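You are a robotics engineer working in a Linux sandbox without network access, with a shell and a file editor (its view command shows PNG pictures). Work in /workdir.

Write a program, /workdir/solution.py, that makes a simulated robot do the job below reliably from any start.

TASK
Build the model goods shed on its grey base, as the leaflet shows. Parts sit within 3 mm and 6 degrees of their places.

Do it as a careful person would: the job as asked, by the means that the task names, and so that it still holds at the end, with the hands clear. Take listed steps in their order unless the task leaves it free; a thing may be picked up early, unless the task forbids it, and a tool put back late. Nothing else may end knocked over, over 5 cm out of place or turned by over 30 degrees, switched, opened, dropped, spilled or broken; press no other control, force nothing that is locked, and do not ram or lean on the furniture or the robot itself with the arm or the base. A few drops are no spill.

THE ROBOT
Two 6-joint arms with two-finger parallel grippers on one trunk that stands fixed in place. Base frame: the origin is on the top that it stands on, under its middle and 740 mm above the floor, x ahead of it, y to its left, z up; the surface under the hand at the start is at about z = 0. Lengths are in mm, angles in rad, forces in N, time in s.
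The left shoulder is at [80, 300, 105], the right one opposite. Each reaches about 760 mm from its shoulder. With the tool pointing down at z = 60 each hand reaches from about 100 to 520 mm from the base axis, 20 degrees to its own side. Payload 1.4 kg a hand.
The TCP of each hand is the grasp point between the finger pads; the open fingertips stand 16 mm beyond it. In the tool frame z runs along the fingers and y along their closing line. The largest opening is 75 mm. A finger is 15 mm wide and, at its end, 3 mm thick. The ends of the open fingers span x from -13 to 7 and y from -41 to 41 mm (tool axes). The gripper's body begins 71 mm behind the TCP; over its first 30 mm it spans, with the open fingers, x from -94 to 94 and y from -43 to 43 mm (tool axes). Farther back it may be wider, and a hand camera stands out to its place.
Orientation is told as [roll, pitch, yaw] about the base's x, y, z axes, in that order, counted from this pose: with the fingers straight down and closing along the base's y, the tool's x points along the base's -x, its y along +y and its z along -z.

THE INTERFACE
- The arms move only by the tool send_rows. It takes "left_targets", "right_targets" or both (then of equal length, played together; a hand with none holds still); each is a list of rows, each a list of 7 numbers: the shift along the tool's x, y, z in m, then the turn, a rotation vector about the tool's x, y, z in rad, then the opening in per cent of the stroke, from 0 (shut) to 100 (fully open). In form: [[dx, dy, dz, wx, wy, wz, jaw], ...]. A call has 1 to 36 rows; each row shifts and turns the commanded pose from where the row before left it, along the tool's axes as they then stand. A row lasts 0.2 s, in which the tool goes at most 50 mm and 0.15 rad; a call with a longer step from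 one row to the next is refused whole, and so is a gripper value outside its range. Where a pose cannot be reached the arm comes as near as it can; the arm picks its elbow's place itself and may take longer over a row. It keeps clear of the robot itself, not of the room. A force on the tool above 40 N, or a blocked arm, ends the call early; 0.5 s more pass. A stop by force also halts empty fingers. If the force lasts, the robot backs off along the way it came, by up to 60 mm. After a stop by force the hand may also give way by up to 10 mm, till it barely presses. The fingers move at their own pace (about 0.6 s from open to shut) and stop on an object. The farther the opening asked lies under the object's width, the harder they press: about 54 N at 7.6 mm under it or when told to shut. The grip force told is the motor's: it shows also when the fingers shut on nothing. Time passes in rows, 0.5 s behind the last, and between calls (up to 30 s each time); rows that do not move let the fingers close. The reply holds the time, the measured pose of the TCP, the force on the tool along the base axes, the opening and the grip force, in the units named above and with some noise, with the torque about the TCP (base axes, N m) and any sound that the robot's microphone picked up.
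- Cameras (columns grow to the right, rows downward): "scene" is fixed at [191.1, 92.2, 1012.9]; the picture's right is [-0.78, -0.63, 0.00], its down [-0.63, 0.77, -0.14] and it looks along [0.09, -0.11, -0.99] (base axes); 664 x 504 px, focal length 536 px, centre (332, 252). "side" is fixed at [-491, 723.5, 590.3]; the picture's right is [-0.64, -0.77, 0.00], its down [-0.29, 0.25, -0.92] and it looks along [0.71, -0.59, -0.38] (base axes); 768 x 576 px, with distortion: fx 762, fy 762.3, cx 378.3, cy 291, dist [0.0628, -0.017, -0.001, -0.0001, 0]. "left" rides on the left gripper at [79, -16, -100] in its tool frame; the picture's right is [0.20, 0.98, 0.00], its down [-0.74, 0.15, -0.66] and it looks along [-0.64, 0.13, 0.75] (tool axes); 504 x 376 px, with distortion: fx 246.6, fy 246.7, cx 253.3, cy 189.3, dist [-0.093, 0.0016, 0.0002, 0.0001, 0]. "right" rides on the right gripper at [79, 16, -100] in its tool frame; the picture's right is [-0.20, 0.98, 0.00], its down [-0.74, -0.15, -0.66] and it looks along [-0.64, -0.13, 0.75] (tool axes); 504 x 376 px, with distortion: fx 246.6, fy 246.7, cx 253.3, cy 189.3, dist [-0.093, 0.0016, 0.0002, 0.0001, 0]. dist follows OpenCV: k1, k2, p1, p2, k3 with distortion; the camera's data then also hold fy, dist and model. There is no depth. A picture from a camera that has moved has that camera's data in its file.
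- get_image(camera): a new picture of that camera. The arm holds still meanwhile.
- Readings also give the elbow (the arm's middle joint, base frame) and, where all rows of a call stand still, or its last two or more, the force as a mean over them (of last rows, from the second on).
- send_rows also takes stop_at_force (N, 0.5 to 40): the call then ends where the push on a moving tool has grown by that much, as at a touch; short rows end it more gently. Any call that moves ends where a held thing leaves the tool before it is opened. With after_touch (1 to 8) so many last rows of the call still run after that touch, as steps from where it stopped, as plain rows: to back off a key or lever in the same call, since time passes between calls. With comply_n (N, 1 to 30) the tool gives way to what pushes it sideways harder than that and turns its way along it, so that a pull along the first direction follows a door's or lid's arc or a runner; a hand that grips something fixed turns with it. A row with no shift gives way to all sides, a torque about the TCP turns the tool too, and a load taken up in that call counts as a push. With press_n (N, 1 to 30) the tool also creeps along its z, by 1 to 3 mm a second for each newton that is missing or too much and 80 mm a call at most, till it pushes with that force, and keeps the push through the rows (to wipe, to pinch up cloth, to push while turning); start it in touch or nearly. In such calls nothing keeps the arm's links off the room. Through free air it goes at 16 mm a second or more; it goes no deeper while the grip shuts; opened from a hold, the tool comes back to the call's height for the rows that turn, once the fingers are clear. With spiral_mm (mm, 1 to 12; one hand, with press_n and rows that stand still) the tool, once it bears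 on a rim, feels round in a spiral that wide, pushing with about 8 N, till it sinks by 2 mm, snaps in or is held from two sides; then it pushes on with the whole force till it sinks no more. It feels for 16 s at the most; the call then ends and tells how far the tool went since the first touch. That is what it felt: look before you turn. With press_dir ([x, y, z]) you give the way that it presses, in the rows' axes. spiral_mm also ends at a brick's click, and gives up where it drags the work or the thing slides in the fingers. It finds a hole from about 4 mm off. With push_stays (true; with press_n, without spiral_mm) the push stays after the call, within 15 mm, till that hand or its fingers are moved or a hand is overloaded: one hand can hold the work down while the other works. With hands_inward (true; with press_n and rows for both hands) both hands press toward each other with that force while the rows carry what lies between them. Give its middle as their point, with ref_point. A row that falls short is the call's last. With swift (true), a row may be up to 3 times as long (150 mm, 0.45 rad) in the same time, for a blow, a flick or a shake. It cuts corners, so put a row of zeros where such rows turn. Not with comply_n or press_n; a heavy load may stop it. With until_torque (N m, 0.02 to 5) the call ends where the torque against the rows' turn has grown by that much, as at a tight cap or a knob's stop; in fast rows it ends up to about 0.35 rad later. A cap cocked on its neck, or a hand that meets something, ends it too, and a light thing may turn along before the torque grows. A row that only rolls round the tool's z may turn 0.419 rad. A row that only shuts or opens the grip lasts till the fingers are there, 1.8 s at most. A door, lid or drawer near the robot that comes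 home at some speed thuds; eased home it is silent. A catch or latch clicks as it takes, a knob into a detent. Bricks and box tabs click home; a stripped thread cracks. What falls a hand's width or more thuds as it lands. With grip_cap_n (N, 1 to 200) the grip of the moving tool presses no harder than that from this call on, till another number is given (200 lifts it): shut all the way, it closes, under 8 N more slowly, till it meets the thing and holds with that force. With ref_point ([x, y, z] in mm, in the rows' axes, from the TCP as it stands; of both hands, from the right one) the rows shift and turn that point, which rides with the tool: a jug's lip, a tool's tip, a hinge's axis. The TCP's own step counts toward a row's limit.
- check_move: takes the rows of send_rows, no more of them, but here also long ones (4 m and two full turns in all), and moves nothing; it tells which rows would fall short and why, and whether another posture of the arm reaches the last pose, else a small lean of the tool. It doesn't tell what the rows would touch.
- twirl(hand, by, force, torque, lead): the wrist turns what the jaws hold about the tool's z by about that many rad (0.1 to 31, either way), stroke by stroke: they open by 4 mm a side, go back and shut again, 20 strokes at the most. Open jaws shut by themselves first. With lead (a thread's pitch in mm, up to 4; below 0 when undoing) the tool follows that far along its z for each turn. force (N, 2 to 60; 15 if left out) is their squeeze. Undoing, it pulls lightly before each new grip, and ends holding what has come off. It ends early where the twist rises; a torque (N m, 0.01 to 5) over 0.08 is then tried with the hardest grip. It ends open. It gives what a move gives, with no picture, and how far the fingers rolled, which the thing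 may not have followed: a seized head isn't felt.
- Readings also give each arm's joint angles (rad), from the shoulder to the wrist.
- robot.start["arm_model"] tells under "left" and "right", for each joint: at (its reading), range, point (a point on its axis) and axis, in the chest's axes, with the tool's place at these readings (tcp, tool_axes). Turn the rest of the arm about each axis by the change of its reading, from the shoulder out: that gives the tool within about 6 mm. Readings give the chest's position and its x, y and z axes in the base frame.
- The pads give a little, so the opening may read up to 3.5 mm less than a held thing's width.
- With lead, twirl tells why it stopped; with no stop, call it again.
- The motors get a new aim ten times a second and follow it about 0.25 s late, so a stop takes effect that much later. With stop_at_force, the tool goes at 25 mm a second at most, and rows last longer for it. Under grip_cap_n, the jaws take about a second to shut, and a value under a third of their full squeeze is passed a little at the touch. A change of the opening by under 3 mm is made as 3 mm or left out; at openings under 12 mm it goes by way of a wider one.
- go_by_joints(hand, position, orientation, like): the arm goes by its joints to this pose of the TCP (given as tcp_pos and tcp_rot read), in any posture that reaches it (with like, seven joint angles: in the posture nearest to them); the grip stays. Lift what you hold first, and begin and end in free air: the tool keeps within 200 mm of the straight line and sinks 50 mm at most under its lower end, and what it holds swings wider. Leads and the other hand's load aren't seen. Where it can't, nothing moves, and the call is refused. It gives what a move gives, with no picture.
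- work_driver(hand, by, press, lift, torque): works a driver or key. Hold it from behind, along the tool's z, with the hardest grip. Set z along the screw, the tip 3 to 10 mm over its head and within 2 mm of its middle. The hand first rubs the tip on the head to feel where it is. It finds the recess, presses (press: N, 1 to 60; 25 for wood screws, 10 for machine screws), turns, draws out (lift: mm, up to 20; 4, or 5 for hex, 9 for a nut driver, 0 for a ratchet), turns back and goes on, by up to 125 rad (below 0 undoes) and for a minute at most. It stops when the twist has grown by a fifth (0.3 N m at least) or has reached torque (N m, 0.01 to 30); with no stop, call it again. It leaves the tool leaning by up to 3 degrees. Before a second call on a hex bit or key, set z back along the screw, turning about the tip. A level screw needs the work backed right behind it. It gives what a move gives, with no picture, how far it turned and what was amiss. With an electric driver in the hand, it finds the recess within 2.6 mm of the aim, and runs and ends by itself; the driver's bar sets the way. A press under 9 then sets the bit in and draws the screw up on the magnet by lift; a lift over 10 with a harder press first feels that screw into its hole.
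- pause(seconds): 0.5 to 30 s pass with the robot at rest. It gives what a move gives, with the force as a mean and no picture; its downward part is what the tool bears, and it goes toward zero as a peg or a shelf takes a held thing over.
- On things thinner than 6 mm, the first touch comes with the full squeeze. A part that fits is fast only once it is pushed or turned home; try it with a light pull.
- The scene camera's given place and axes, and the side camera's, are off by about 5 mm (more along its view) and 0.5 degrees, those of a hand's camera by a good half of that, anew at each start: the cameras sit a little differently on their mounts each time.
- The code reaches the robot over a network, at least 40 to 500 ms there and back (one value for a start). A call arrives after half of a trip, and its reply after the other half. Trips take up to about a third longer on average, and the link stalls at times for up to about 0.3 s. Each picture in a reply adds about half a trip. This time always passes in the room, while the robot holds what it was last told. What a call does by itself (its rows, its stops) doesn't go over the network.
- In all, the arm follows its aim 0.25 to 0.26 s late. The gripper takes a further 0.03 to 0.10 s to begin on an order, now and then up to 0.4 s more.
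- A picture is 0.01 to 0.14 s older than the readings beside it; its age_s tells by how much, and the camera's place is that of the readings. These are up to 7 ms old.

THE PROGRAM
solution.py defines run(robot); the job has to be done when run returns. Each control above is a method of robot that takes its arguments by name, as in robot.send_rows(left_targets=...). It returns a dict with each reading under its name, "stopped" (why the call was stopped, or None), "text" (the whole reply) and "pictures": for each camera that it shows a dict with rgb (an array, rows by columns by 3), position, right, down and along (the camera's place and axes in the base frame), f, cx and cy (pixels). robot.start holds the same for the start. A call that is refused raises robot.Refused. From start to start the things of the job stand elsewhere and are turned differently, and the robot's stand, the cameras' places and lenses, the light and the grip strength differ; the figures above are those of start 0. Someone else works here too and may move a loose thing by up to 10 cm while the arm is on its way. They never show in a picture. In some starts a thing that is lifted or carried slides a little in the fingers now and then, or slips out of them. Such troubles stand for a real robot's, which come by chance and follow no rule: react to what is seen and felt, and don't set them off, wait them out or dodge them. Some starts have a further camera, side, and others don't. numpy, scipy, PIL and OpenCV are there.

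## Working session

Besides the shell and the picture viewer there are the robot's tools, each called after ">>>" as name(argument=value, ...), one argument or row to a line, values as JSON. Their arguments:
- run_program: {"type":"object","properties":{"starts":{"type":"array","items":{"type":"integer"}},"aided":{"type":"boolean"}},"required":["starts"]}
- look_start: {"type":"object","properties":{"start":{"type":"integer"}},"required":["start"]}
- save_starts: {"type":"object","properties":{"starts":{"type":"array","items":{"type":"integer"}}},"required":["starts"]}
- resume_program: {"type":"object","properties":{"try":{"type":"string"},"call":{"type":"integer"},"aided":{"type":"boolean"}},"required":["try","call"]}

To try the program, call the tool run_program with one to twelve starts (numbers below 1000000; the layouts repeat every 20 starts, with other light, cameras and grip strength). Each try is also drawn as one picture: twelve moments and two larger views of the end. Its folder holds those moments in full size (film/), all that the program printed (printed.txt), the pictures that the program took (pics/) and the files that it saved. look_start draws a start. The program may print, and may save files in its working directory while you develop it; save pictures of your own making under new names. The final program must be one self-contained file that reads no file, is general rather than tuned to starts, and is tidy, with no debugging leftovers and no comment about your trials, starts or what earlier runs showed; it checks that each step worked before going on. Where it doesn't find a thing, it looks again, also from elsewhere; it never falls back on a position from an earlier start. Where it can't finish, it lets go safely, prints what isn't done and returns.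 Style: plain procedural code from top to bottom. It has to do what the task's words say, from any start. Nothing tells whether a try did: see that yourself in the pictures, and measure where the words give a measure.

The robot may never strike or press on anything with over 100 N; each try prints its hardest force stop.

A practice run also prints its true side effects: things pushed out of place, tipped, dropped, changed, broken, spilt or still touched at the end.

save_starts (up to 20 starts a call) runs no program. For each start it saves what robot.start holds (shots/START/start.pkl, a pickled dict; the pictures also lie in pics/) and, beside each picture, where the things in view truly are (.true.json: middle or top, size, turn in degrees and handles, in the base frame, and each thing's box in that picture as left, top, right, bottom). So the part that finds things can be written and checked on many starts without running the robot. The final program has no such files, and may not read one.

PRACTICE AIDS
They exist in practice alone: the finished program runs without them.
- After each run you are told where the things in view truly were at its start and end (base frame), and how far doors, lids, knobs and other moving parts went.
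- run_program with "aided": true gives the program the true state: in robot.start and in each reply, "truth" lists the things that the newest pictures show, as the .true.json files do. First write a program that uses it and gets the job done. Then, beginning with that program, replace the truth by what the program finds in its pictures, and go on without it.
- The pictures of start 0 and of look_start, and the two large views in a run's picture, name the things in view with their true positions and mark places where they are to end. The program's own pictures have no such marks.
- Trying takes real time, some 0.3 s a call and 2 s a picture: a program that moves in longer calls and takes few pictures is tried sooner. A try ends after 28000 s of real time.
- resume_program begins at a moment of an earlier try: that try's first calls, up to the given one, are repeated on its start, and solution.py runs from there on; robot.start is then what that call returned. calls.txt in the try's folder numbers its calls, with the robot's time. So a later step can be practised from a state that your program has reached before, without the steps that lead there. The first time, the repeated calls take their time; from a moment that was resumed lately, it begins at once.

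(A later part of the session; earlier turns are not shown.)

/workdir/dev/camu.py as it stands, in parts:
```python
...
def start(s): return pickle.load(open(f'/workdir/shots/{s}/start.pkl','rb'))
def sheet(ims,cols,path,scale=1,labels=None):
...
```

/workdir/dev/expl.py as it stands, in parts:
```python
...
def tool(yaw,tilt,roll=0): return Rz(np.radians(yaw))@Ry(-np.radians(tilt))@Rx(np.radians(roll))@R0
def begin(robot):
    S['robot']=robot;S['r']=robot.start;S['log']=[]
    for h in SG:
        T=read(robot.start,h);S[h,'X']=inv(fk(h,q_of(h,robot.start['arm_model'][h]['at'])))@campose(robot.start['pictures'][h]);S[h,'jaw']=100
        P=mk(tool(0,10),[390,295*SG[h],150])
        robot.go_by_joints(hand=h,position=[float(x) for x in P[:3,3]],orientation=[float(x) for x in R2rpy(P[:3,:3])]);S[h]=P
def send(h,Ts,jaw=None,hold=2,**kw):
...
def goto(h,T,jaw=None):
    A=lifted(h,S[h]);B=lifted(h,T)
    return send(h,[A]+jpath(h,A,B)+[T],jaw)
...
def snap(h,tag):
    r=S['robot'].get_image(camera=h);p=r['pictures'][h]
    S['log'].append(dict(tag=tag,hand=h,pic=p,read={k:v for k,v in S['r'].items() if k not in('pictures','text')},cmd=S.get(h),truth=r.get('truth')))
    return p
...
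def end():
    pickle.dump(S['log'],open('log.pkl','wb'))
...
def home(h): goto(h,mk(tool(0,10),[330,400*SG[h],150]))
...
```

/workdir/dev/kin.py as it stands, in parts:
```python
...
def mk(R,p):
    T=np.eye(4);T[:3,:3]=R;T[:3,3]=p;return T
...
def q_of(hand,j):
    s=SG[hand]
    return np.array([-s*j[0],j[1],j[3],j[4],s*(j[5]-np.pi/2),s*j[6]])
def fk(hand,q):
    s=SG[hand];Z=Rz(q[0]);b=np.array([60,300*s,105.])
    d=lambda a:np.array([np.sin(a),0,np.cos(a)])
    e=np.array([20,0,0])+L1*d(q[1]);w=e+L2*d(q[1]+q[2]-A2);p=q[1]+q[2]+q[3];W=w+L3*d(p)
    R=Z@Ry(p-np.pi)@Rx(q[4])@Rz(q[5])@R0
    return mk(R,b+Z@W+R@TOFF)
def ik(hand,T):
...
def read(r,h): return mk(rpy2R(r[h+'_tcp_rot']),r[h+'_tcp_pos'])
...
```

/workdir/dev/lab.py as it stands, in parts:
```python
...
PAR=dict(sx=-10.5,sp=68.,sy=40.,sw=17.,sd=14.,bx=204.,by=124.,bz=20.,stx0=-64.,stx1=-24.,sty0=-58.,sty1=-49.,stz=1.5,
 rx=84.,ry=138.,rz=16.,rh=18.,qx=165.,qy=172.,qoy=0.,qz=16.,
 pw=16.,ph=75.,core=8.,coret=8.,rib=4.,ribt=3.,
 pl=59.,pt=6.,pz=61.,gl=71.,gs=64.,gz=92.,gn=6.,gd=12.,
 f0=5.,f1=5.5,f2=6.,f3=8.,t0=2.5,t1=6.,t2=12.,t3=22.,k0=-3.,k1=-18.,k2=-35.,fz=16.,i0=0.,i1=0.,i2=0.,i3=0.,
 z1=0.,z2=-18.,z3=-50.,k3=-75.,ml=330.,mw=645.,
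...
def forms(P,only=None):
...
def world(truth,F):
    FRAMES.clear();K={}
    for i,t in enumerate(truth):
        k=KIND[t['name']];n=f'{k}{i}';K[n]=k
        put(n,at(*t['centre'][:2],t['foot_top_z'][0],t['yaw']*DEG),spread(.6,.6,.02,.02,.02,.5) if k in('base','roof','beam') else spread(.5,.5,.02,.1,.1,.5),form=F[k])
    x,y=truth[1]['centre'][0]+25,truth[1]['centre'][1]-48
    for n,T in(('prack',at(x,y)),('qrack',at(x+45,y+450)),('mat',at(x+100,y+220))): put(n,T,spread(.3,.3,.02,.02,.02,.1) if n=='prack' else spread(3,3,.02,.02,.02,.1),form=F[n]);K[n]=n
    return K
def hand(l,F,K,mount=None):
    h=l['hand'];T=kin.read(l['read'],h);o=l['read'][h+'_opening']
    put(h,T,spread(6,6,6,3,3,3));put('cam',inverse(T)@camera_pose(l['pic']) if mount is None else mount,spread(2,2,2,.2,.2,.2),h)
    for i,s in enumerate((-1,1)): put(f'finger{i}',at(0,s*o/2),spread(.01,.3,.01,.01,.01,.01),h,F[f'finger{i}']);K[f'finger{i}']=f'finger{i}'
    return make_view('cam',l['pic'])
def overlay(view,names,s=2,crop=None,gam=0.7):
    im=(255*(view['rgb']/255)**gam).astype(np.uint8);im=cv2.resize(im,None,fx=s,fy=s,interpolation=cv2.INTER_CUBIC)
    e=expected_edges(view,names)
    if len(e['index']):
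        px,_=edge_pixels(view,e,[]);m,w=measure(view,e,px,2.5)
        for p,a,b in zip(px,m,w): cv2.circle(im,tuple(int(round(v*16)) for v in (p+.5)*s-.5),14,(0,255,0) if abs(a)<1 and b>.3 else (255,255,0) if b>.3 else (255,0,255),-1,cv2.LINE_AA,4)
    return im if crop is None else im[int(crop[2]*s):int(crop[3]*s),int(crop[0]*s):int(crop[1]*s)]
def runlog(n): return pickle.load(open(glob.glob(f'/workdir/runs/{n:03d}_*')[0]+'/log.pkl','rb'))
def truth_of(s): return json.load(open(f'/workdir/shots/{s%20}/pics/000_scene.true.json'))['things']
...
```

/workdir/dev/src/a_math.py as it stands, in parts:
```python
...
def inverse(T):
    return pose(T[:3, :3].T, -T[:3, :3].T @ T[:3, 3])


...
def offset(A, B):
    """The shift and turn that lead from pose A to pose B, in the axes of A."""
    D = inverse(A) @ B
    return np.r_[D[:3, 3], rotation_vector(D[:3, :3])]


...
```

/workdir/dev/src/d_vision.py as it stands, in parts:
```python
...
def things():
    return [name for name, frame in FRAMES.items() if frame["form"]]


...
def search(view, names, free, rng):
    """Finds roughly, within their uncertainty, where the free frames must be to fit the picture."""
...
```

View /workdir/v/a.png

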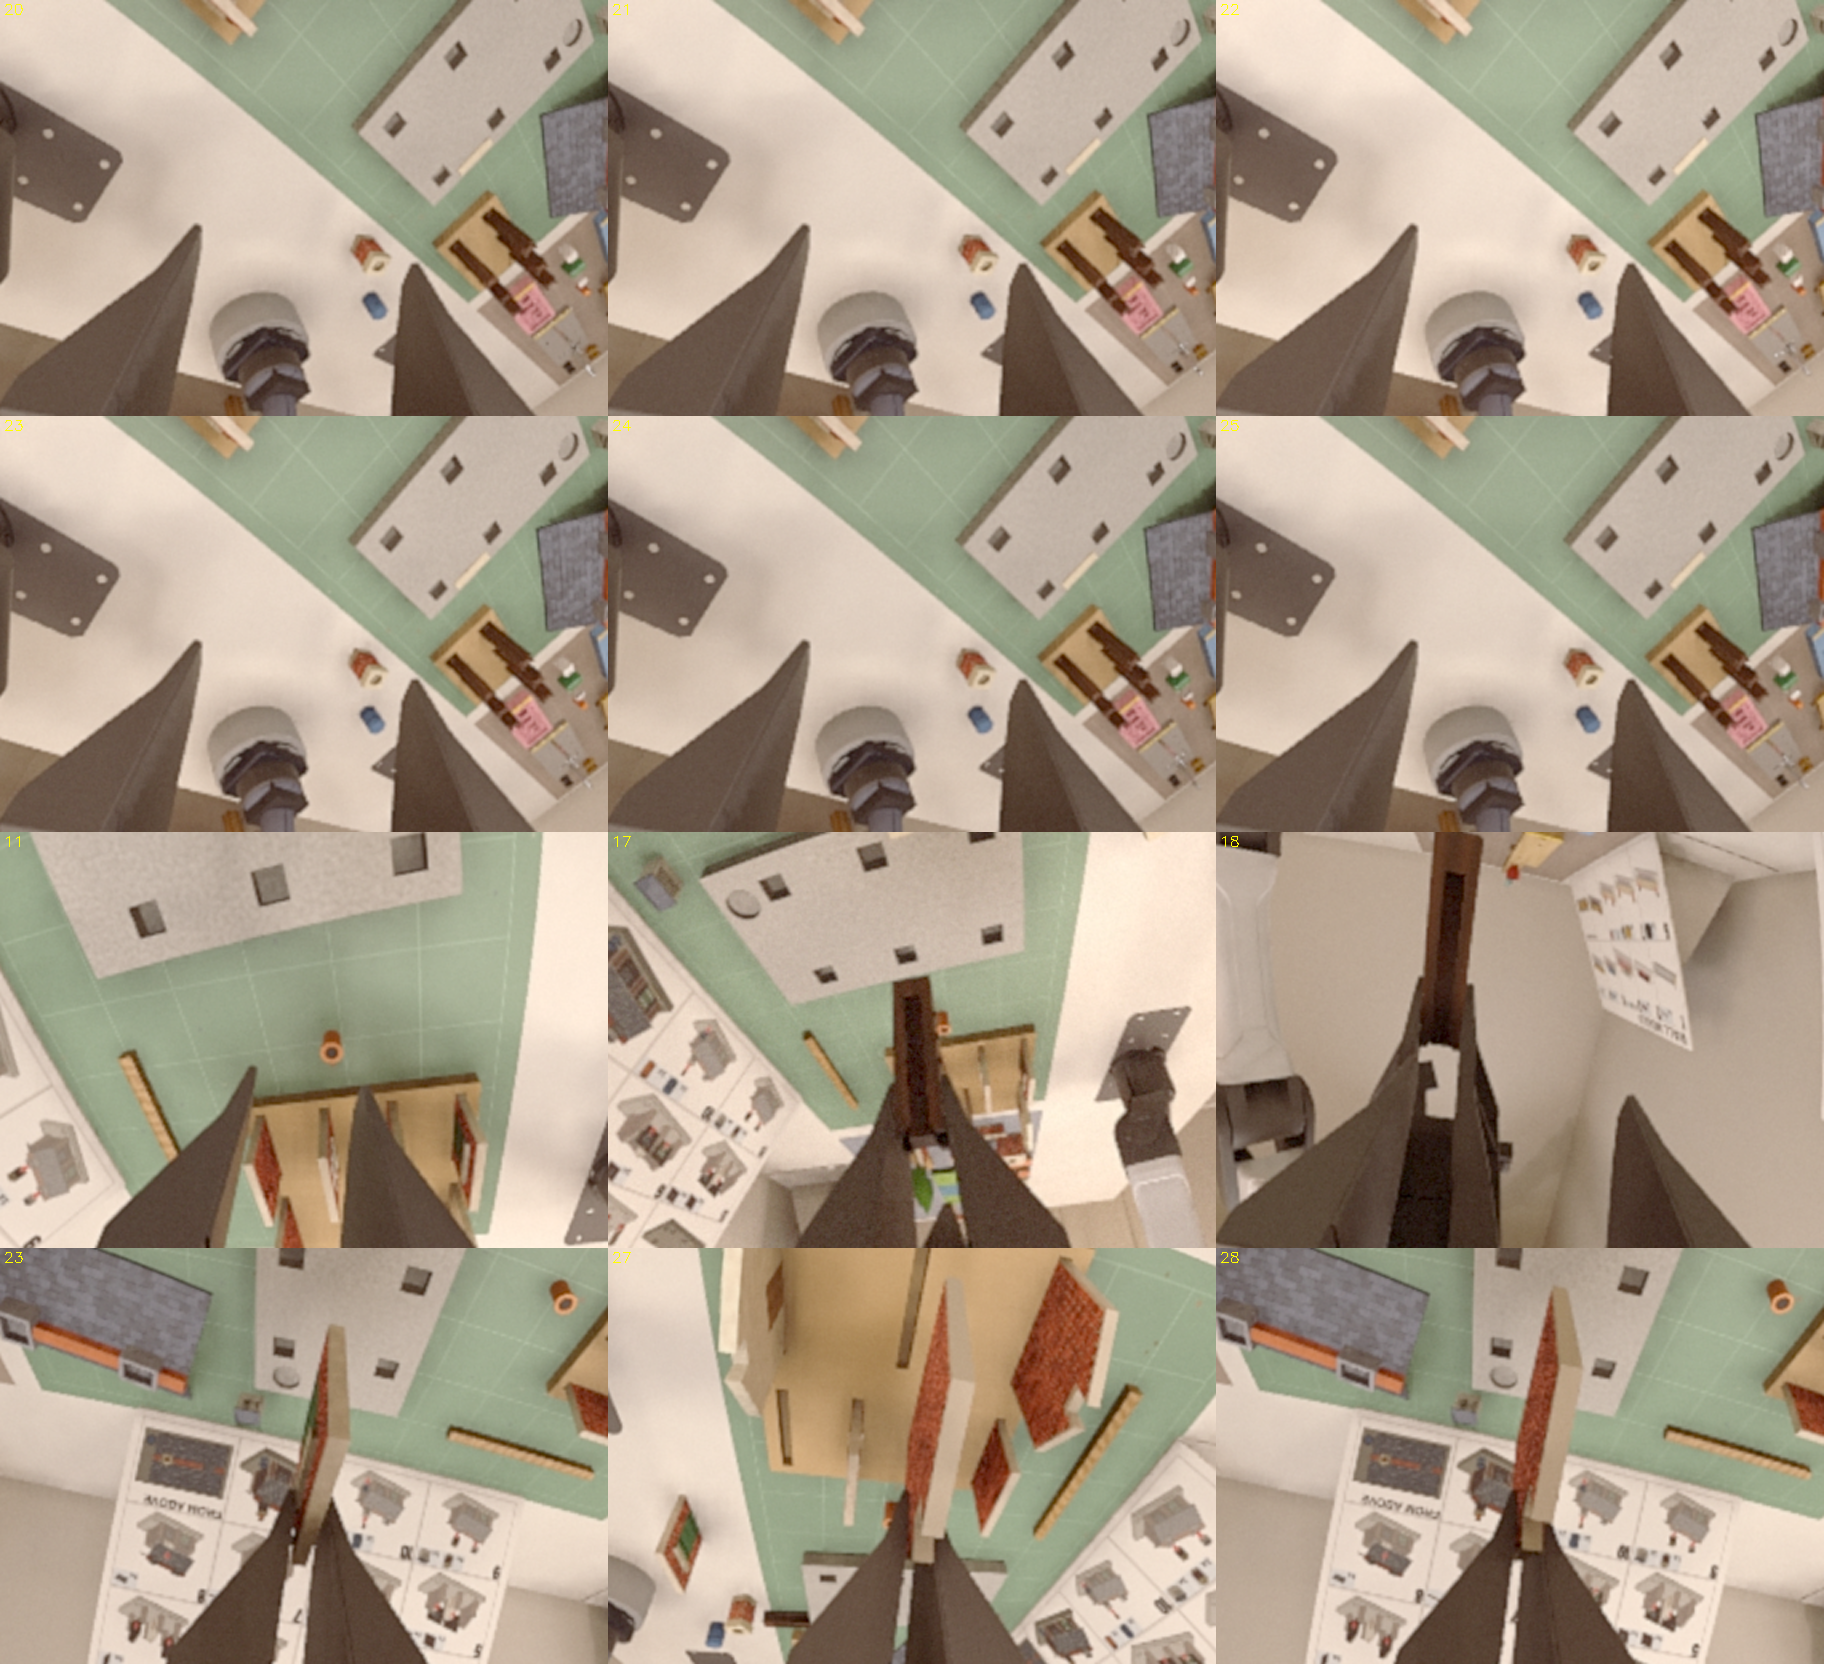

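```bash
cd /workdir/dev; cat > t4.py <<'E'
from lab import *
for s in range(20):
    d=start(s)
    print(s,[ (np.abs(offset(kin.fk(h,kin.q_of(h,d['arm_model'][h]['at'])),kin.read(d,h))[:3]).max()).round(2) for h in kin.SG],d['chest position'],list(d['pictures']),d['pictures']['scene']['position'],d['pictures']['left']['rgb'].shape,round(d['pictures']['left']['f']))
print(d.keys());print(d['arm_model']['left'])
E
python t4.py
cat > ../solution.py <<'E'
import sys; sys.path.insert(0,'/workdir/dev')
from expl import *
def run(robot):
    begin(robot);out=[]
    for h,o,T in (('left','right',mk(tool(-20,20),[330,60,130])),('right','left',mk(tool(60,10),[300,-100,130]))):
        home(o);goto(h,T);q0=ik(h,T)
        seq=list(range(0,9))+list(range(8,-9,-1))+list(range(-8,9))+[-8,8,0]
        for n,k in enumerate(seq):
            q=q0+k*0.005*np.array([0.5,1,-1,1,1,1]);r=send(h,[fk(h,q)],hold=0)
            out.append((h,q,q_of(h,r[h+'_joint angles']),r[h+'_contact_force'],r[h+'_torque'],r['clock']))
            if n%2==0 and n>=8: snap(h,'id')
        for k in (8,-8,4,-4,3,-3,6):
            q=q0+k*0.005*np.array([0.5,1,-1,1,1,1]);r=send(h,[fk(h,q)],hold=0)
            for i in range(3):
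                out.append((h,q,q_of(h,r[h+'_joint angles']),r[h+'_contact_force'],r[h+'_torque'],r['clock']));r=send(h,[],hold=1)
    pickle.dump(out,open('out.pkl','wb'));end()
E
```

```text
0 [np.float64(0.06), np.float64(0.07)] [-0.1, 0.1, 105.1] ['scene', 'right', 'left', 'side'] [ 191.1   92.2 1012.9] (376, 504, 3) 247
1 [np.float64(0.16), np.float64(0.17)] [0.1, -0.0, 104.8] ['scene', 'right', 'left', 'side'] [ 57.9  97.1 992.8] (376, 504, 3) 247
2 [np.float64(0.14), np.float64(0.18)] [0.1, -0.3, 105.0] ['scene', 'right', 'left', 'side'] [  -8.   -12.3 1011.5] (376, 504, 3) 247
3 [np.float64(0.24), np.float64(0.09)] [-0.0, -0.1, 105.2] ['scene', 'right', 'left', 'side'] [  68.7   60.2 1036.6] (376, 504, 3) 247
4 [np.float64(0.22), np.float64(0.1)] [0.0, -0.0, 105.1] ['scene', 'right', 'left', 'side'] [ 218.8   64.5 1025.6] (376, 504, 3) 247
5 [np.float64(0.04), np.float64(0.1)] [0.1, -0.1, 105.1] ['scene', 'right', 'left', 'side'] [  84.8   82.7 1003.7] (376, 504, 3) 247
6 [np.float64(0.09), np.float64(0.14)] [-0.1, 0.1, 105.1] ['scene', 'right', 'left', 'side'] [ 410.5   50.2 1026.2] (376, 504, 3) 247
7 [np.float64(0.1), np.float64(0.13)] [0.0, -0.1, 104.9] ['scene', 'right', 'left', 'side'] [ 26.7  70.9 985.4] (376, 504, 3) 247
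8 [np.float64(0.23), np.float64(0.2)] [-0.1, 0.1, 104.9] ['scene', 'right', 'left', 'side'] [-10.6  63.1 990.2] (376, 504, 3) 247
9 [np.float64(0.27), np.float64(0.11)] [0.1, -0.1, 105.2] ['scene', 'right', 'left', 'side'] [ 266.3   50.  1035.3] (376, 504, 3) 247
10 [np.float64(0.34), np.float64(0.15)] [-0.0, 0.1, 105.0] ['scene', 'right', 'left', 'side'] [ -63.8  123.9 1013.3] (376, 504, 3) 247
11 [np.float64(0.24), np.float64(0.07)] [0.0, -0.0, 105.0] ['scene', 'right', 'left', 'side'] [ 74.1 116.7 994. ] (376, 504, 3) 247
12 [np.float64(0.06), np.float64(0.13)] [-0.1, -0.1, 104.9] ['scene', 'right', 'left', 'side'] [-301.3 -176.6 1418.8] (376, 504, 3) 247
13 [np.float64(0.27), np.float64(0.19)] [0.0, -0.1, 104.8] ['scene', 'right', 'left', 'side'] [-161.   -76.6 1296.4] (376, 504, 3) 247
14 [np.float64(0.21), np.float64(0.13)] [-0.1, 0.3, 105.0] ['scene', 'right', 'left', 'side'] [-93.5  42.9 982.8] (376, 504, 3) 247
15 [np.float64(0.19), np.float64(0.21)] [0.2, -0.1, 105.2] ['scene', 'right', 'left', 'side'] [-41.9  14.4 959.9] (376, 504, 3) 247
16 [np.float64(0.11), np.float64(0.08)] [-0.1, -0.0, 105.0] ['scene', 'right', 'left', 'side'] [ 52.9 -23.5 994.1] (376, 504, 3) 247
17 [np.float64(0.16), np.float64(0.23)] [-0.0, -0.0, 105.0] ['scene', 'right', 'left', 'side'] [-26.1  31.5 972.2] (376, 504, 3) 247
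18 [np.float64(0.09), np.float64(0.2)] [-0.0, 0.0, 104.9] ['scene', 'right', 'left', 'side'] [ 109.3   64.9 1011.5] (376, 504, 3) 247
19 [np.float64(0.18), np.float64(0.21)] [0.1, 0.0, 105.0] ['scene', 'right', 'left', 'side'] [139.6 224.6 979.8] (376, 504, 3) 247
dict_keys(['stopped', 'text', 'clock', 'left_tcp_pos', 'left_tcp_rot', 'left_contact_force', 'left_torque', 'left_opening', 'left_grip_force', 'left_joint angles', 'left_elbow', 'right_tcp_pos', 'right_tcp_rot', 'right_contact_force', 'right_torque', 'right_opening', 'right_grip_force', 'right_joint angles', 'right_elbow', 'chest position', 'chest axes', 'pictures', 'arm_model'])
{'at': [0.01152, 0.43267, 0.0, 1.33169, 1.38178, 1.55806, 0.01518], 'range': [[-2.58309, 3.01942], [-1.53589, 2.05949], [0.0, 0.0], [0.03491, 3.05433], [-1.53589, 1.53589], [0.03491, 3.10669], [-2.05949, 2.05949]], 'point': [[60.0, 300.0, -40.9], [80.0, 299.7, 0.0], [80.0, 299.7, 0.0], [190.7, 298.5, 239.7], [442.6, 295.5, 251.4], [481.8, 295.1, 177.3], [442.1, 295.1, 142.1]], 'axis': [[0.0, 0.0, -1.0], [0.0116, 0.9999, 0.0], [0.0, 0.0, 0.0], [0.0116, 0.9999, 0.0], [0.0116, 0.9999, 0.0], [0.9999, -0.0116, -0.0046], [0.0048, 0.0127, 0.9999]], 'slides': [False, False, False, False, False, False, False], 'tcp': [397.5, 293.3, 11.4], 'tool_axes': [[-1.0, -0.0037, 0.0048], [-0.0037, 0.9999, -0.0126], [-0.0048, -0.0127, -0.9999]]}
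```

>>> run_program(
  starts=[56],
)

```text
start 56: the program ran to its end; ended at 169 s after 192 calls; force stops 0; side effects: none; picture: runs/007_start56/film.png
truly, at the start (base frame, mm): goods shed base middle [321.0, 19.0, 10.0], turned 3.0 degrees; grooved timber post middle [210.0, -127.0, 41.0], turned -90.0 degrees; grooved timber post middle [210.0, -175.0, 41.0], turned -90.0 degrees; grooved timber post middle [210.0, -223.0, 41.0], turned -90.0 degrees; grooved timber post middle [260.0, -127.0, 41.0], turned -90.0 degrees; grooved timber post middle [260.0, -175.0, 41.0], turned -90.0 degrees; grooved timber post middle [260.0, -223.0, 41.0], turned -90.0 degrees; door panel middle [211.0, 227.0, 35.0], turned -90.0 degrees; window panel middle [257.0, 227.0, 35.0], turned -90.0 degrees; window panel middle [303.0, 227.0, 35.0], turned -90.0 degrees; plain brick panel middle [349.0, 227.0, 35.0], turned -90.0 degrees; plastered partition middle [211.0, 317.0, 50.0], turned -90.0 degrees; brick gable middle [280.0, 317.0, 50.0], turned -90.0 degrees; brick gable middle [350.0, 317.0, 50.0], turned -90.0 degrees; ridge beam middle [431.0, 215.0, 8.0], turned -90.0 degrees; slate roof middle [397.0, -170.0, 26.0], turned -103.0 degrees
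truly, at the end (base frame, mm): goods shed base middle [321.0, 19.0, 10.0], turned 3.0 degrees; grooved timber post middle [210.0, -127.0, 41.0], turned -90.0 degrees; grooved timber post middle [210.0, -175.0, 41.0], turned -90.0 degrees; grooved timber post middle [210.0, -223.0, 41.0], turned -90.0 degrees; grooved timber post middle [260.0, -127.0, 41.0], turned -90.0 degrees; grooved timber post middle [260.0, -175.0, 41.0], turned -90.0 degrees; grooved timber post middle [260.0, -223.0, 41.0], turned -90.0 degrees; door panel middle [211.0, 227.0, 35.0], turned -90.0 degrees; window panel middle [257.0, 227.0, 35.0], turned -90.0 degrees; window panel middle [303.0, 227.0, 35.0], turned -90.0 degrees; plain brick panel middle [349.0, 227.0, 35.0], turned -90.0 degrees; plastered partition middle [211.0, 317.0, 50.0], turned -90.0 degrees; brick gable middle [280.0, 317.0, 50.0], turned -90.0 degrees; brick gable middle [350.0, 317.0, 50.0], turned -90.0 degrees; ridge beam middle [431.0, 215.0, 8.0], turned -90.0 degrees; slate roof middle [397.0, -170.0, 26.0], turned -103.0 degrees
```

```bash
cd /workdir/dev; cat > t4.py <<'E'
from lab import *
out=pickle.load(open('/workdir/runs/007_start56/out.pkl','rb'))
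np.set_printoptions(precision=1,suppress=True,linewidth=200)
for h in ('left','right'):
    o=[x for x in out if x[0]==h];q0=o[0][1]
    for x in o[(0 if h=='left' else 26):(60 if h=='left' else 46)]: print(h[0],round((x[1]-q0)[1]/0.005),((x[2]-q0)*1000).round().astype(int),((x[1]-x[2])*1000).round().astype(int),x[3],x[5])
E
python t4.py; python -c "import matplotlib" 
```

```text
l 0 [  5  21 -10  15 -11 -11] [ -5 -21  10 -15  11  11] [3.2, -3.0, 2.1] 9.4
l 1 [  5  21 -12  16 -11  -7] [ -3 -16   7 -11  16  12] [3.7, -2.6, 2.2] 10.3
l 2 [  6  21 -12  16  -7  -5] [ -1 -11   2  -6  17  15] [0.7, -0.8, 0.5] 11.3
l 3 [  6  21 -12  16   0   5] [ 1 -6 -3 -1 15 10] [1.9, -0.9, 0.3] 12.2
l 4 [  8  23 -13  16   5  10] [ 2 -3 -7  4 15 10] [-0.5, 0.2, -0.8] 13.1
l 5 [  8  23 -13  16   7  12] [  4   2 -12   9  18  13] [-2.0, 0.8, -0.9] 14.1
l 6 [  8  23 -13  16  17  17] [  7   7 -17  14  13  13] [-2.0, 2.2, -2.2] 14.9
l 7 [ 10  23 -15  18  21  22] [  7  12 -20  17  14  13] [-2.5, 2.3, -2.9] 15.9
l 8 [ 10  25 -20  25  28  31] [ 10  15 -20  15  12   9] [-4.9, 3.3, -3.1] 16.8
l 8 [ 10  25 -22  29  29  35] [ 10  15 -18  11  11   5] [-4.1, 3.7, -2.5] 18.0
l 7 [ 12  25 -22  29  29  33] [  5  10 -13   6   6   2] [-4.2, 2.1, -3.7] 18.9
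l 6 [ 12  23 -20  29  28  33] [  3   7 -10   1   2  -3] [-2.8, -0.3, -1.4] 20.2
l 5 [ 12  23 -22  29  28  33] [ 0  2 -3 -4 -3 -8] [-1.6, 0.4, -2.0] 21.1
l 4 [ 10  23 -20  27  26  31] [  0  -3   0  -7  -6 -11] [0.6, -2.0, -0.3] 22.4
l 3 [  8  23 -20  27  26  29] [ -1  -8   5 -12 -11 -14] [1.2, -1.3, 0.4] 23.5
l 2 [  8  21 -19  27  22  21] [ -3 -11   9 -17 -12 -11] [2.5, -2.9, 1.8] 24.7
l 1 [  6  21 -19  23  19  17] [ -4 -16  14 -18 -14 -12] [3.7, -2.5, 1.6] 25.6
l 0 [  6  21 -12  16  14  12] [ -6 -21  12 -16 -14 -12] [4.7, -2.8, 2.9] 26.8
l -1 [  6  20 -12  15  10   8] [ -9 -25  17 -20 -15 -13] [4.6, -3.6, 1.4] 27.8
l -2 [ 6 13 -5  8  0  0] [-11 -23  15 -18 -10 -10] [4.1, -3.7, 2.1] 29.0
l -3 [-2  6  2  1 -2 -2] [ -6 -21  13 -16 -13 -13] [4.5, -3.0, 2.7] 29.9
l -4 [-2  2  4 -1 -7 -5] [ -8 -22  16 -19 -13 -15] [4.5, -2.5, 0.7] 31.1
l -5 [ -2  -1   9  -5 -14 -14] [-11 -24  16 -20 -11 -11] [4.9, -3.9, 2.4] 32.0
l -6 [ -9 -12  21 -13 -16 -18] [ -6 -18   9 -17 -14 -12] [4.4, -4.0, 1.5] 33.3
l -7 [ -9 -13  21 -18 -20 -19] [ -9 -22  14 -17 -15 -16] [2.6, -2.2, 2.0] 34.2
l -8 [-13 -15  25 -22 -28 -28] [ -7 -25  15 -18 -12 -12] [3.6, -3.3, 2.7] 35.4
l -8 [-13 -17  25 -22 -28 -28] [ -7 -23  15 -18 -12 -12] [4.3, -3.4, 2.3] 36.4
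l -7 [-13 -17  25 -22 -26 -30] [ -5 -18  10 -13  -9  -5] [2.9, -2.8, 0.5] 37.6
l -6 [-13 -17  25 -22 -26 -28] [ -2 -13   5  -8  -4  -2] [2.3, -1.3, 0.7] 38.5
l -5 [-13 -15  25 -22 -25 -28] [  0 -10   0  -3   0   3] [1.6, -1.6, 0.4] 39.7
l -4 [-13 -15  25 -22 -25 -28] [ 3 -5 -5  2  5  8] [0.6, -0.9, -0.1] 40.6
l -3 [-11 -15  23 -22 -23 -25] [ 3  0 -8  7  8 10] [-0.3, 0.1, -0.7] 41.9
l -2 [ -9 -15  23 -22 -21 -19] [  4   5 -13  12  11   9] [-0.4, 0.6, -1.1] 42.8
l -1 [ -9 -15  21 -20 -18 -16] [  6  10 -16  15  13  11] [-1.9, 1.6, -1.5] 44.0
l 0 [ -9 -13  21 -15  -9 -12] [  9  13 -21  15   9  12] [-4.4, 4.1, -3.2] 44.9
l 1 [ -2 -13  20 -13  -9 -11] [  4  18 -25  18  14  16] [-4.4, 3.5, -2.7] 46.2
l 2 [-2 -8 11 -5 -7 -2] [  7  18 -21  15  17  12] [-4.5, 3.3, -3.5] 47.1
l 3 [-1 -3  6  1  0  5] [  8  18 -21  14  15  10] [-4.7, 3.1, -2.8] 48.4
l 4 [ 1 -1  6  2  7  7] [  9  21 -26  18  13  13] [-4.8, 3.3, -3.3] 49.5
l 5 [ 5  7 -5 11 12 10] [  7  18 -20  14  13  15] [-4.9, 4.1, -2.3] 50.7
l 6 [  6  14 -12  18  14  19] [  9  16 -18  12  16  11] [-4.4, 3.6, -2.6] 51.7
l 7 [  8  14 -13  18  21  21] [  9  21 -22  17  14  14] [-4.9, 3.1, -2.7] 52.9
l 8 [ 15  21 -17  22  22  24] [  5  19 -23  18  18  16] [-4.1, 3.2, -2.8] 53.9
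l -8 [-13 -20  28 -17 -18 -16] [ -7 -20  12 -23 -22 -24] [2.4, -2.8, 3.0] 55.3
l 8 [ 13  25 -17  13  17  17] [  7  15 -23  27  23  23] [-4.3, 3.1, -3.1] 56.4
l 0 [  8  23 -13  20  19  17] [ -8 -23  13 -20 -19 -17] [3.1, -2.5, 1.4] 57.6
l 8 [ 10  25 -17  20  22  24] [ 10  15 -23  20  18  16] [-3.7, 2.0, -3.0] 58.6
l 8 [ 12  25 -20  29  29  31] [  8  15 -20  11  11   9] [-3.8, 4.0, -2.8] 59.5
l 8 [ 12  25 -20  29  29  31] [  8  15 -20  11  11   9] [-4.0, 4.0, -3.0] 60.4
l -8 [-13 -13  18 -10 -18 -19] [ -7 -27  22 -30 -22 -21] [3.7, -3.5, 3.0] 62.5
l -8 [-14 -13  20 -18 -26 -26] [ -6 -27  20 -22 -14 -14] [3.9, -2.8, 2.3] 63.4
l -8 [-14 -13  20 -18 -26 -26] [ -6 -27  20 -22 -14 -14] [4.6, -2.5, 1.9] 64.3
l 4 [ -2  -5  11 -10   0  -2] [ 12  25 -31  30  20  22] [-3.9, 4.3, -3.4] 66.2
l 4 [ 3  4 -3  9  7  8] [  7  16 -17  11  13  12] [-4.3, 3.1, -3.1] 67.1
l 4 [ 3  4 -3  9  7  8] [  7  16 -17  11  13  12] [-4.6, 3.3, -2.6] 68.0
l -4 [-4  0  2  1 -4 -5] [ -6 -20  18 -21 -16 -15] [4.1, -4.0, 3.1] 70.0
l -4 [ -4   0   9  -6  -7 -11] [ -6 -20  11 -14 -13  -9] [4.5, -3.9, 1.9] 71.0
l -4 [ -4   0  11  -6  -7 -11] [ -6 -20   9 -14 -13  -9] [4.4, -3.2, 2.6] 71.9
l 3 [-1  2  7 -5  0  0] [  8  13 -22  20  15  15] [-3.1, 1.8, -2.7] 73.7
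l 3 [-1  2  6 -5  0  5] [  8  13 -21  20  15  10] [-4.1, 1.9, -2.0] 74.6
r -8 [-14 -19  25 -27 -28 -27] [ -6 -21  15 -13 -12 -13] [3.4, 3.9, 2.4] 121.0
r -7 [-14 -19  27 -27 -26 -28] [ -3 -16   8  -8  -9  -7] [3.7, 2.3, 1.6] 122.2
r -6 [-14 -19  27 -27 -26 -28] [ -1 -11   3  -3  -4  -2] [1.6, 1.6, -0.5] 123.2
r -5 [-10 -19  27 -27 -26 -28] [-2 -6 -2  2  1  3] [2.0, 0.9, 1.1] 124.3
r -4 [ -8 -19  27 -27 -25 -28] [-2 -1 -7  7  5  8] [-0.1, -0.7, 0.0] 125.2
r -3 [-10 -19  27 -27 -23 -21] [  3   4 -12  12   8   6] [-0.7, -1.0, -1.1] 126.5
r -2 [ -8 -19  27 -25 -19 -20] [  3   9 -17  15   9  10] [-1.4, -1.1, -2.6] 127.4
r -1 [ -8 -18  25 -18 -16 -18] [  6  13 -20  13  11  13] [-4.1, -3.3, -2.6] 128.7
r 0 [ -1 -16  22 -15 -14 -14] [  1  16 -22  15  14  14] [-3.0, -3.2, -3.2] 129.6
r 1 [ -1 -12  18 -10  -9  -6] [  4  17 -23  15  14  11] [-3.0, -3.1, -2.0] 130.8
r 2 [-1 -7 13 -4 -4  0] [  6  17 -23  14  14  10] [-3.8, -4.1, -2.5] 131.8
r 3 [ 2  5 -3  8  2  7] [  6  10 -12   7  13   8] [-3.2, -3.0, -2.0] 133.3
r 4 [ 4  7 -6 13  5 10] [  6  13 -14   7  15  10] [-3.2, -3.5, -3.4] 134.3
r 5 [  6  12 -13  18  10  12] [  7  13 -12   7  15  13] [-3.7, -3.4, -3.5] 135.5
r 6 [ 11  12 -13  20  14  15] [  4  18 -17  10  16  15] [-2.0, -2.4, -1.6] 136.4
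r 7 [ 13  17 -13  23  19  22] [  5  18 -22  12  16  13] [-3.4, -3.8, -3.4] 137.6
r 8 [ 18  23 -20  29  24  26] [  2  17 -20  11  16  14] [-3.6, -3.7, -2.7] 138.5
r -8 [-12 -19  24 -17 -19 -21] [ -8 -21  16 -23 -21 -19] [2.5, 2.4, 1.7] 139.9
r 8 [ 18  26 -20  22  19  22] [  2  14 -20  18  21  18] [-2.7, -2.9, -2.8] 141.1
r 0 [ 11  24 -13  15  16  14] [-11 -24  13 -15 -16 -14] [3.1, 3.6, 1.0] 142.3Traceback (most recent call last):
  File "<string>", line 1, in <module>
    import matplotlib
ModuleNotFoundError: No module named 'matplotlib'
```

```bash
cd /workdir/dev; cat > t4.py <<'E'
from lab import *
np.set_printoptions(precision=1,suppress=True,linewidth=200)
F=forms(PAR);K=world(truth_of(16),F);W=list(things());reg,PO=pickle.load(open('reg.pkl','rb'))
for n in W: FRAMES[n]['T']=PO[n]
L=runlog(7);MT={};last={};ims=[]
for l in L:
    for h in('left','right'): FRAMES.pop(h,None)
    v=hand(l,F,K);h=l['hand'];T=FRAMES[h]['T']
    if h not in MT:
        FRAMES[h]['T']=at(0,0,900)@T;P=FRAMES['cam']['T'];search(v,['finger0','finger1'],['cam'],np.random.default_rng(0));fit(v,['finger0','finger1'],['cam'],[P]);MT[h]=FRAMES['cam']['T'];FRAMES[h]['T']=T
    FRAMES['cam']['T']=MT[h]
    if h in last: FRAMES[h]['T']=T@last[h]
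    else: search(v,W,[h],np.random.default_rng(0))
    s,c=fit(v,W,[h],[T]);s,c=fit(v,W,[h],[T]);
    if h not in last: ims.append(overlay(v,W,1.5))
    last[h]=inverse(T)@FRAMES[h]['T']
    qr=kin.q_of(h,l['read'][h+'_joint angles']);qt=kin.ik(h,FRAMES[h]['T']);qc=kin.ik(h,l['cmd'])
    print(h[0],((qc-qr)*1000).round().astype(int),(qt-qr)*1000,(FRAMES[h]['T']-T)[:3,3],np.sqrt(np.diag(c))[:3]*10)
sheet(ims,2,'../v/a.png')
E
python t4.py
```

```text
l [ 10  15 -20  15  12   9] [-28.4 -62.5  68.9 -83.9 -18.    2.3] [ -7.  -11.6   4. ] [1.  1.  0.8]
l [  5  10 -13   6   6   2] [-28.8 -64.   72.2 -88.2 -18.7   1. ] [ -6.9 -11.6   3.9] [0.9 1.  0.8]
l [ 0  2 -3 -4 -3 -8] [-28.2 -61.7  71.4 -87.8 -18.    0.9] [ -6.4 -11.4   4. ] [0.9 1.  0.8]
l [ -1  -8   5 -12 -11 -14] [-24.2 -60.5  67.9 -85.  -16.2   0.5] [ -5.4 -10.7   4. ] [1.  0.9 0.8]
l [ -4 -16  14 -18 -14 -12] [-22.5 -58.9  67.3 -84.6 -14.3   2.3] [ -5.  -10.5   4.2] [0.9 0.9 0.7]
l [ -9 -25  17 -20 -15 -13] [-24.4 -59.8  67.8 -84.9 -13.3   4.4] [ -5.3 -10.6   4. ] [1.  1.  0.8]
l [ -6 -21  13 -16 -13 -13] [-25.  -59.4  66.3 -85.3 -12.8   4. ] [ -5.2 -10.7   4.4] [1.  1.  0.8]
l [-11 -24  16 -20 -11 -11] [-24.5 -59.   65.1 -83.9 -13.8  -0.1] [ -5.1 -10.7   4.5] [1.1 1.2 0.8]
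l [ -9 -22  14 -17 -15 -16] [-23.3 -58.2  63.2 -84.  -15.4  -0.5] [ -4.9 -10.7   5. ] [1.1 1.2 0.8]
l [ -7 -23  15 -18 -12 -12] [-24.5 -58.8  64.7 -84.3 -12.4   2.4] [ -5.3 -10.2   5. ] [1.1 1.2 0.8]
l [ -2 -13   5  -8  -4  -2] [-25.  -59.1  65.1 -84.4 -14.4   1.7] [ -5.7 -10.5   5.1] [1.1 1.2 0.8]
l [ 3 -5 -5  2  5  8] [-25.3 -61.2  65.2 -84.2 -15.2   2.1] [ -6.2 -10.8   5. ] [1.1 1.2 0.8]
l [  4   5 -13  12  11   9] [-28.6 -61.   66.6 -84.1 -19.    0.5] [ -7.  -11.9   5. ] [1.1 1.2 0.8]
l [  9  13 -21  15   9  12] [-28.7 -62.1  66.2 -83.9 -18.4   1.1] [ -7.3 -11.6   4.8] [1.1 1.2 0.8]
l [  7  18 -21  15  17  12] [-28.1 -61.8  68.4 -83.7 -18.6   3.2] [ -7.3 -11.6   4.6] [1.1 1.2 0.8]
l [  9  21 -26  18  13  13] [-25.7 -57.6  65.3 -82.8 -19.4   0.4] [ -6.4 -11.5   3.5] [1.  1.1 0.8]
l [  9  16 -18  12  16  11] [-26.8 -61.   69.1 -86.1 -18.8   0.5] [ -7.  -11.8   4.2] [1.  1.  0.8]
l [  5  19 -23  18  18  16] [-27.3 -64.1  73.9 -88.5 -19.3   2.2] [ -7.4 -11.6   4.1] [0.9 0.9 0.8]
l [  7  15 -23  27  23  23] [-26.8 -61.8  71.1 -80.4 -14.1   5.9] [ -7.3 -10.3   3.4] [1.  0.9 0.8]
r [  4  16 -18  10  16  14] [-0.7  2.5  4.4 -0.5 -3.7 13.9] [ 0.7 -1.4 -1.6] [0.6 0.7 0.8]
r [  2  11 -13   3   9   6] [-0.1  2.8  3.5 -2.  -5.5 14. ] [ 0.9 -1.2 -1.7] [0.6 0.7 0.8]
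r [-1  2 -3 -5  1 -3] [ 1.8  4.   3.1  0.1 -3.2 15.1] [ 0.4 -0.6 -1.8] [0.6 0.7 0.8]
r [ -3  -8   7 -14  -7  -7] [ 4.6  3.7  3.5 -2.2 -1.  16.8] [-0.2  0.4 -1.9] [0.6 0.7 0.8]
r [ -6 -18  10 -11 -11  -7] [ 6.6  3.7  3.9 -3.3 -1.3 14.5] [-0.3  0.9 -2.2] [0.6 0.7 0.8]
r [ -6 -17  11 -11 -12 -12] [ 4.9  5.1  3.6 -2.8 -0.8 15.3] [-0.5  0.9 -2.1] [0.6 0.7 0.8]
r [ -7 -22  14 -16  -8  -9] [ 6.3  4.4  2.4 -2.3 -1.9 15.5] [-0.5  0.7 -2.3] [0.6 0.7 0.8]
r [ -9 -23  15 -14  -9 -11] [ 6.2  5.8  2.2 -0.8 -2.  16.5] [-0.5  0.7 -2.4] [0.6 0.7 0.8]
r [ -9 -23  15 -15  -9 -12] [ 4.9  4.3  2.7 -1.2 -1.6 15.3] [-0.6  0.7 -2.1] [0.6 0.7 0.8]
r [ -6 -21  15 -13 -12 -13] [ 6.1  5.   2.5  0.5 -0.6 15.6] [-0.9  0.7 -2. ] [0.6 0.6 0.9]
r [ -1 -11   3  -3  -4  -2] [ 5.6  4.9  2.1 -0.  -2.6 14.9] [-0.6  0.3 -1.9] [0.6 0.6 0.9]
r [-2 -1 -7  7  5  8] [-0.2  4.8  1.9  0.3 -3.9 14.6] [ 0.4 -0.5 -2. ] [0.6 0.6 0.9]
r [  3   9 -17  15   9  10] [-0.1  4.2  2.7 -2.3 -5.5 15.1] [ 0.8 -0.8 -1.8] [0.6 0.7 0.8]
r [  1  16 -22  15  14  14] [-0.9  3.2  2.9 -1.9 -4.9 13.3] [ 0.7 -0.9 -1.7] [0.6 0.7 0.8]
r [  6  17 -23  14  14  10] [-0.6  3.7  3.   0.8 -3.9 15.9] [ 0.4 -1.4 -1.6] [0.6 0.7 0.8]
r [  6  13 -14   7  15  10] [ 0.5  4.7  1.7 -0.2 -3.2 16.4] [ 0.9 -0.8 -1.8] [0.6 0.7 0.8]
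r [  4  18 -17  10  16  15] [ 0.5  3.8  3.2 -0.8 -5.  14.6] [ 1.  -1.3 -1.6] [0.6 0.7 0.8]
r [  2  17 -20  11  16  14] [-1.1  3.7  2.9  0.5 -4.6 14.9] [ 0.7 -1.3 -1.7] [0.6 0.7 0.8]
r [  2  14 -20  18  21  18] [-0.4  3.2  3.8  2.4 -0.3 20.5] [ 0.  -1.3 -1.7] [0.6 0.7 0.8]
```

View /workdir/v/a.png

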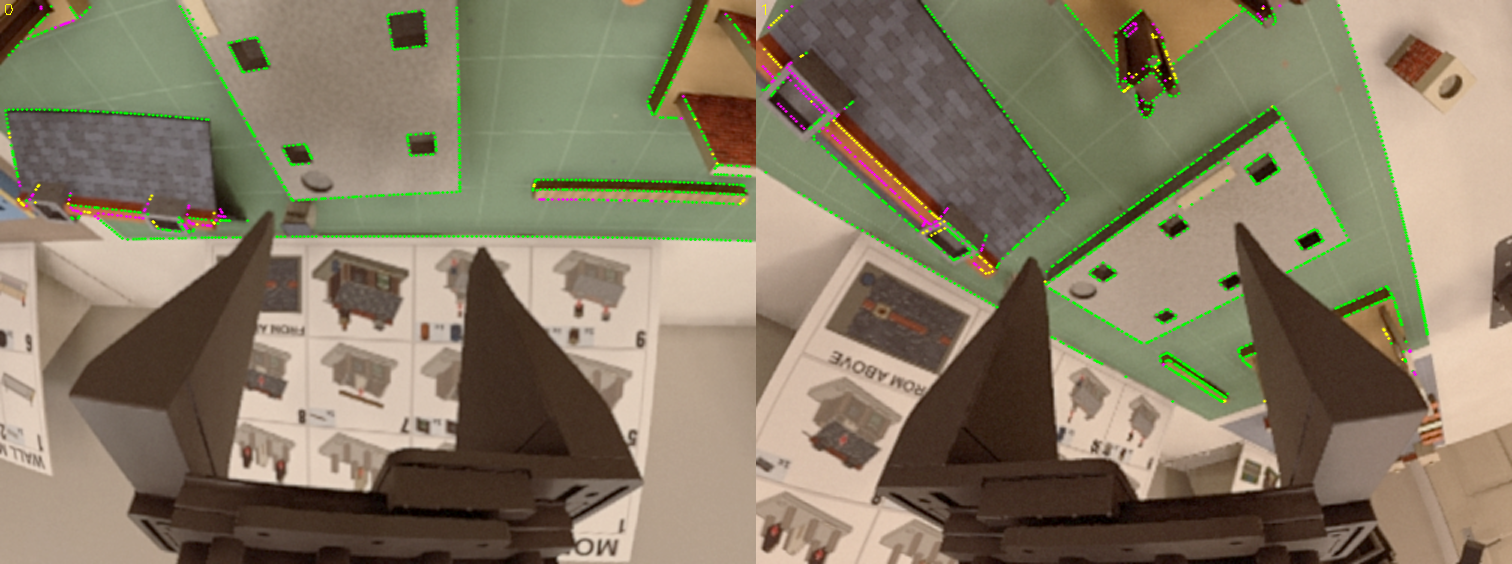

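```bash
cd /workdir/dev; cat > t4.py <<'E'
from lab import *
np.set_printoptions(precision=1,suppress=True,linewidth=200)
reg,PO=pickle.load(open('reg.pkl','rb'))
for key in ((4,'left'),(4,'right'),(5,'left'),(5,'right'),(6,'left'),(6,'right')):
    for r in reg:
        if (r['run'],r['l']['hand'])==key:
            h=key[1];qr=kin.ik(h,r['T0']);qt=kin.ik(h,r['T']);print(key,(qr*100).round().astype(int),((qt-qr)*1000).round().astype(int),(r['T']-r['T0'])[:3,3])
E
python t4.py
```

```text
(4, 'left') [-82  64 103 146   1   4] [ -24  -75  117 -124  -19   11] [ -6.2 -12.3  -1.9]
(4, 'left') [-75  57 114 142   1  73] [ -26  -73  108 -117  -17    9] [ -6.6 -12.   -0.1]
(4, 'left') [-61 -24 204 134   1 -96] [-46 -70  42 -58 -24  33] [ -5.2 -12.6  -0.3]
(4, 'left') [ -64  -32  211  136    1 -144] [-52 -70  37 -52 -25  43] [ -6.1 -12.9   0.9]
(4, 'left') [ 12 -37 210 126  -1 -14] [ 26 -85  41 -45 -31 -39] [0.1 0.9 2.4]
(4, 'left') [-11 -21 195 139  -1 -92] [  7 -82  52 -57 -34 -16] [-0.5 -3.8  0.1]
(4, 'left') [ 34 -33 206 143   0 156] [ 50 -74  35 -46 -28 -64] [-1.1  4.4  4.4]
(4, 'left') [ -10    0  175  137   -1 -180] [  7 -85  71 -75 -33 -14] [-1.2 -3.5  3.5]
(4, 'left') [  5  28 151 134  -1  -7] [ 10 -84  93 -97 -29 -24] [-0.  -0.8  0.1]
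(4, 'right') [ 48  -4 190 129   1 -48] [-2  5  0 -1  1 25] [ 0.3 -1.2 -1.1]
(4, 'right') [ 80  -6 192 129   1  76] [-1  5 -1  3  4 23] [ 0.5 -0.1 -0.9]
(4, 'right') [ 27  21 147 129  29 104] [ 4 -1  3  3 -1 22] [-1.   0.6 -0.6]
(5, 'left') [ 72 -80 248 128 -64  35] [ 140  -38   -3   33  -57 -175] [-1.5 10.7  4.3]
(5, 'left') [-121  -78  250   91   37  -64] [-157  -20   -1   -6   70  141] [-16.1 -15.2   5.4]
(5, 'right') [ 64  41 161 106  20 -85] [  0   9 -12  13 -11  20] [ 1.  -2.1 -0.9]
(5, 'right') [107  29 172  84   9  44] [-3  3  3  0 -2 23] [ 1.6 -1.7 -1.9]
(5, 'right') [ 67  56 146  59 -17 -28] [ 1  8 -4  6  1 23] [-0.6 -1.  -3. ]
(5, 'right') [109 -58 256  39 -11  28] [ 1 -1  6  1 -7 24] [ 0.9 -2.3 -1.8]
(5, 'right') [ 81 -23 224  77  40  77] [ 3  0  3  1 -5 21] [ 0.3 -0.6 -1. ]
(5, 'right') [141   3 217 101 -21 117] [-4  4  4 -3  1 23] [ 1.2 -0.5 -1.8]
(5, 'right') [ 74  37 154 125 -24 146] [ 1 -5  7 -3  0 16] [-0.3 -0.1 -0. ]
(5, 'right') [  6  16 189  86  88 129] [ 0  5 -1  1  2 21] [ 0.9  0.2 -0.9]
(5, 'right') [ 44   0 200  54 -29 -44] [ 16  25 -33  44 -28  -7] [-1.3  0.9 -0.6]
(5, 'right') [ 61  60 132  71  39  55] [-3  2  5 -1 -2 21] [ 1.1 -2.4 -2.9]
(5, 'right') [ 54  82  87 116  -4 -49] [ 4  7 -3  5 -3 21] [-1.3 -0.3 -2.8]
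(6, 'left') [-47   7 174 135  -1 168] [-25 -73  65 -76 -19   9] [-4.8 -9.   4.3]
(6, 'right') [ 76 -14 199 103 -24 -72] [ 7  0 -3 13 -6 15] [-2.3 -1.5  0.5]
(6, 'right') [ 76 -11 214  87 -24 -73] [10  3 -3 11 -7 13] [-2.3 -0.8 -0.1]
```

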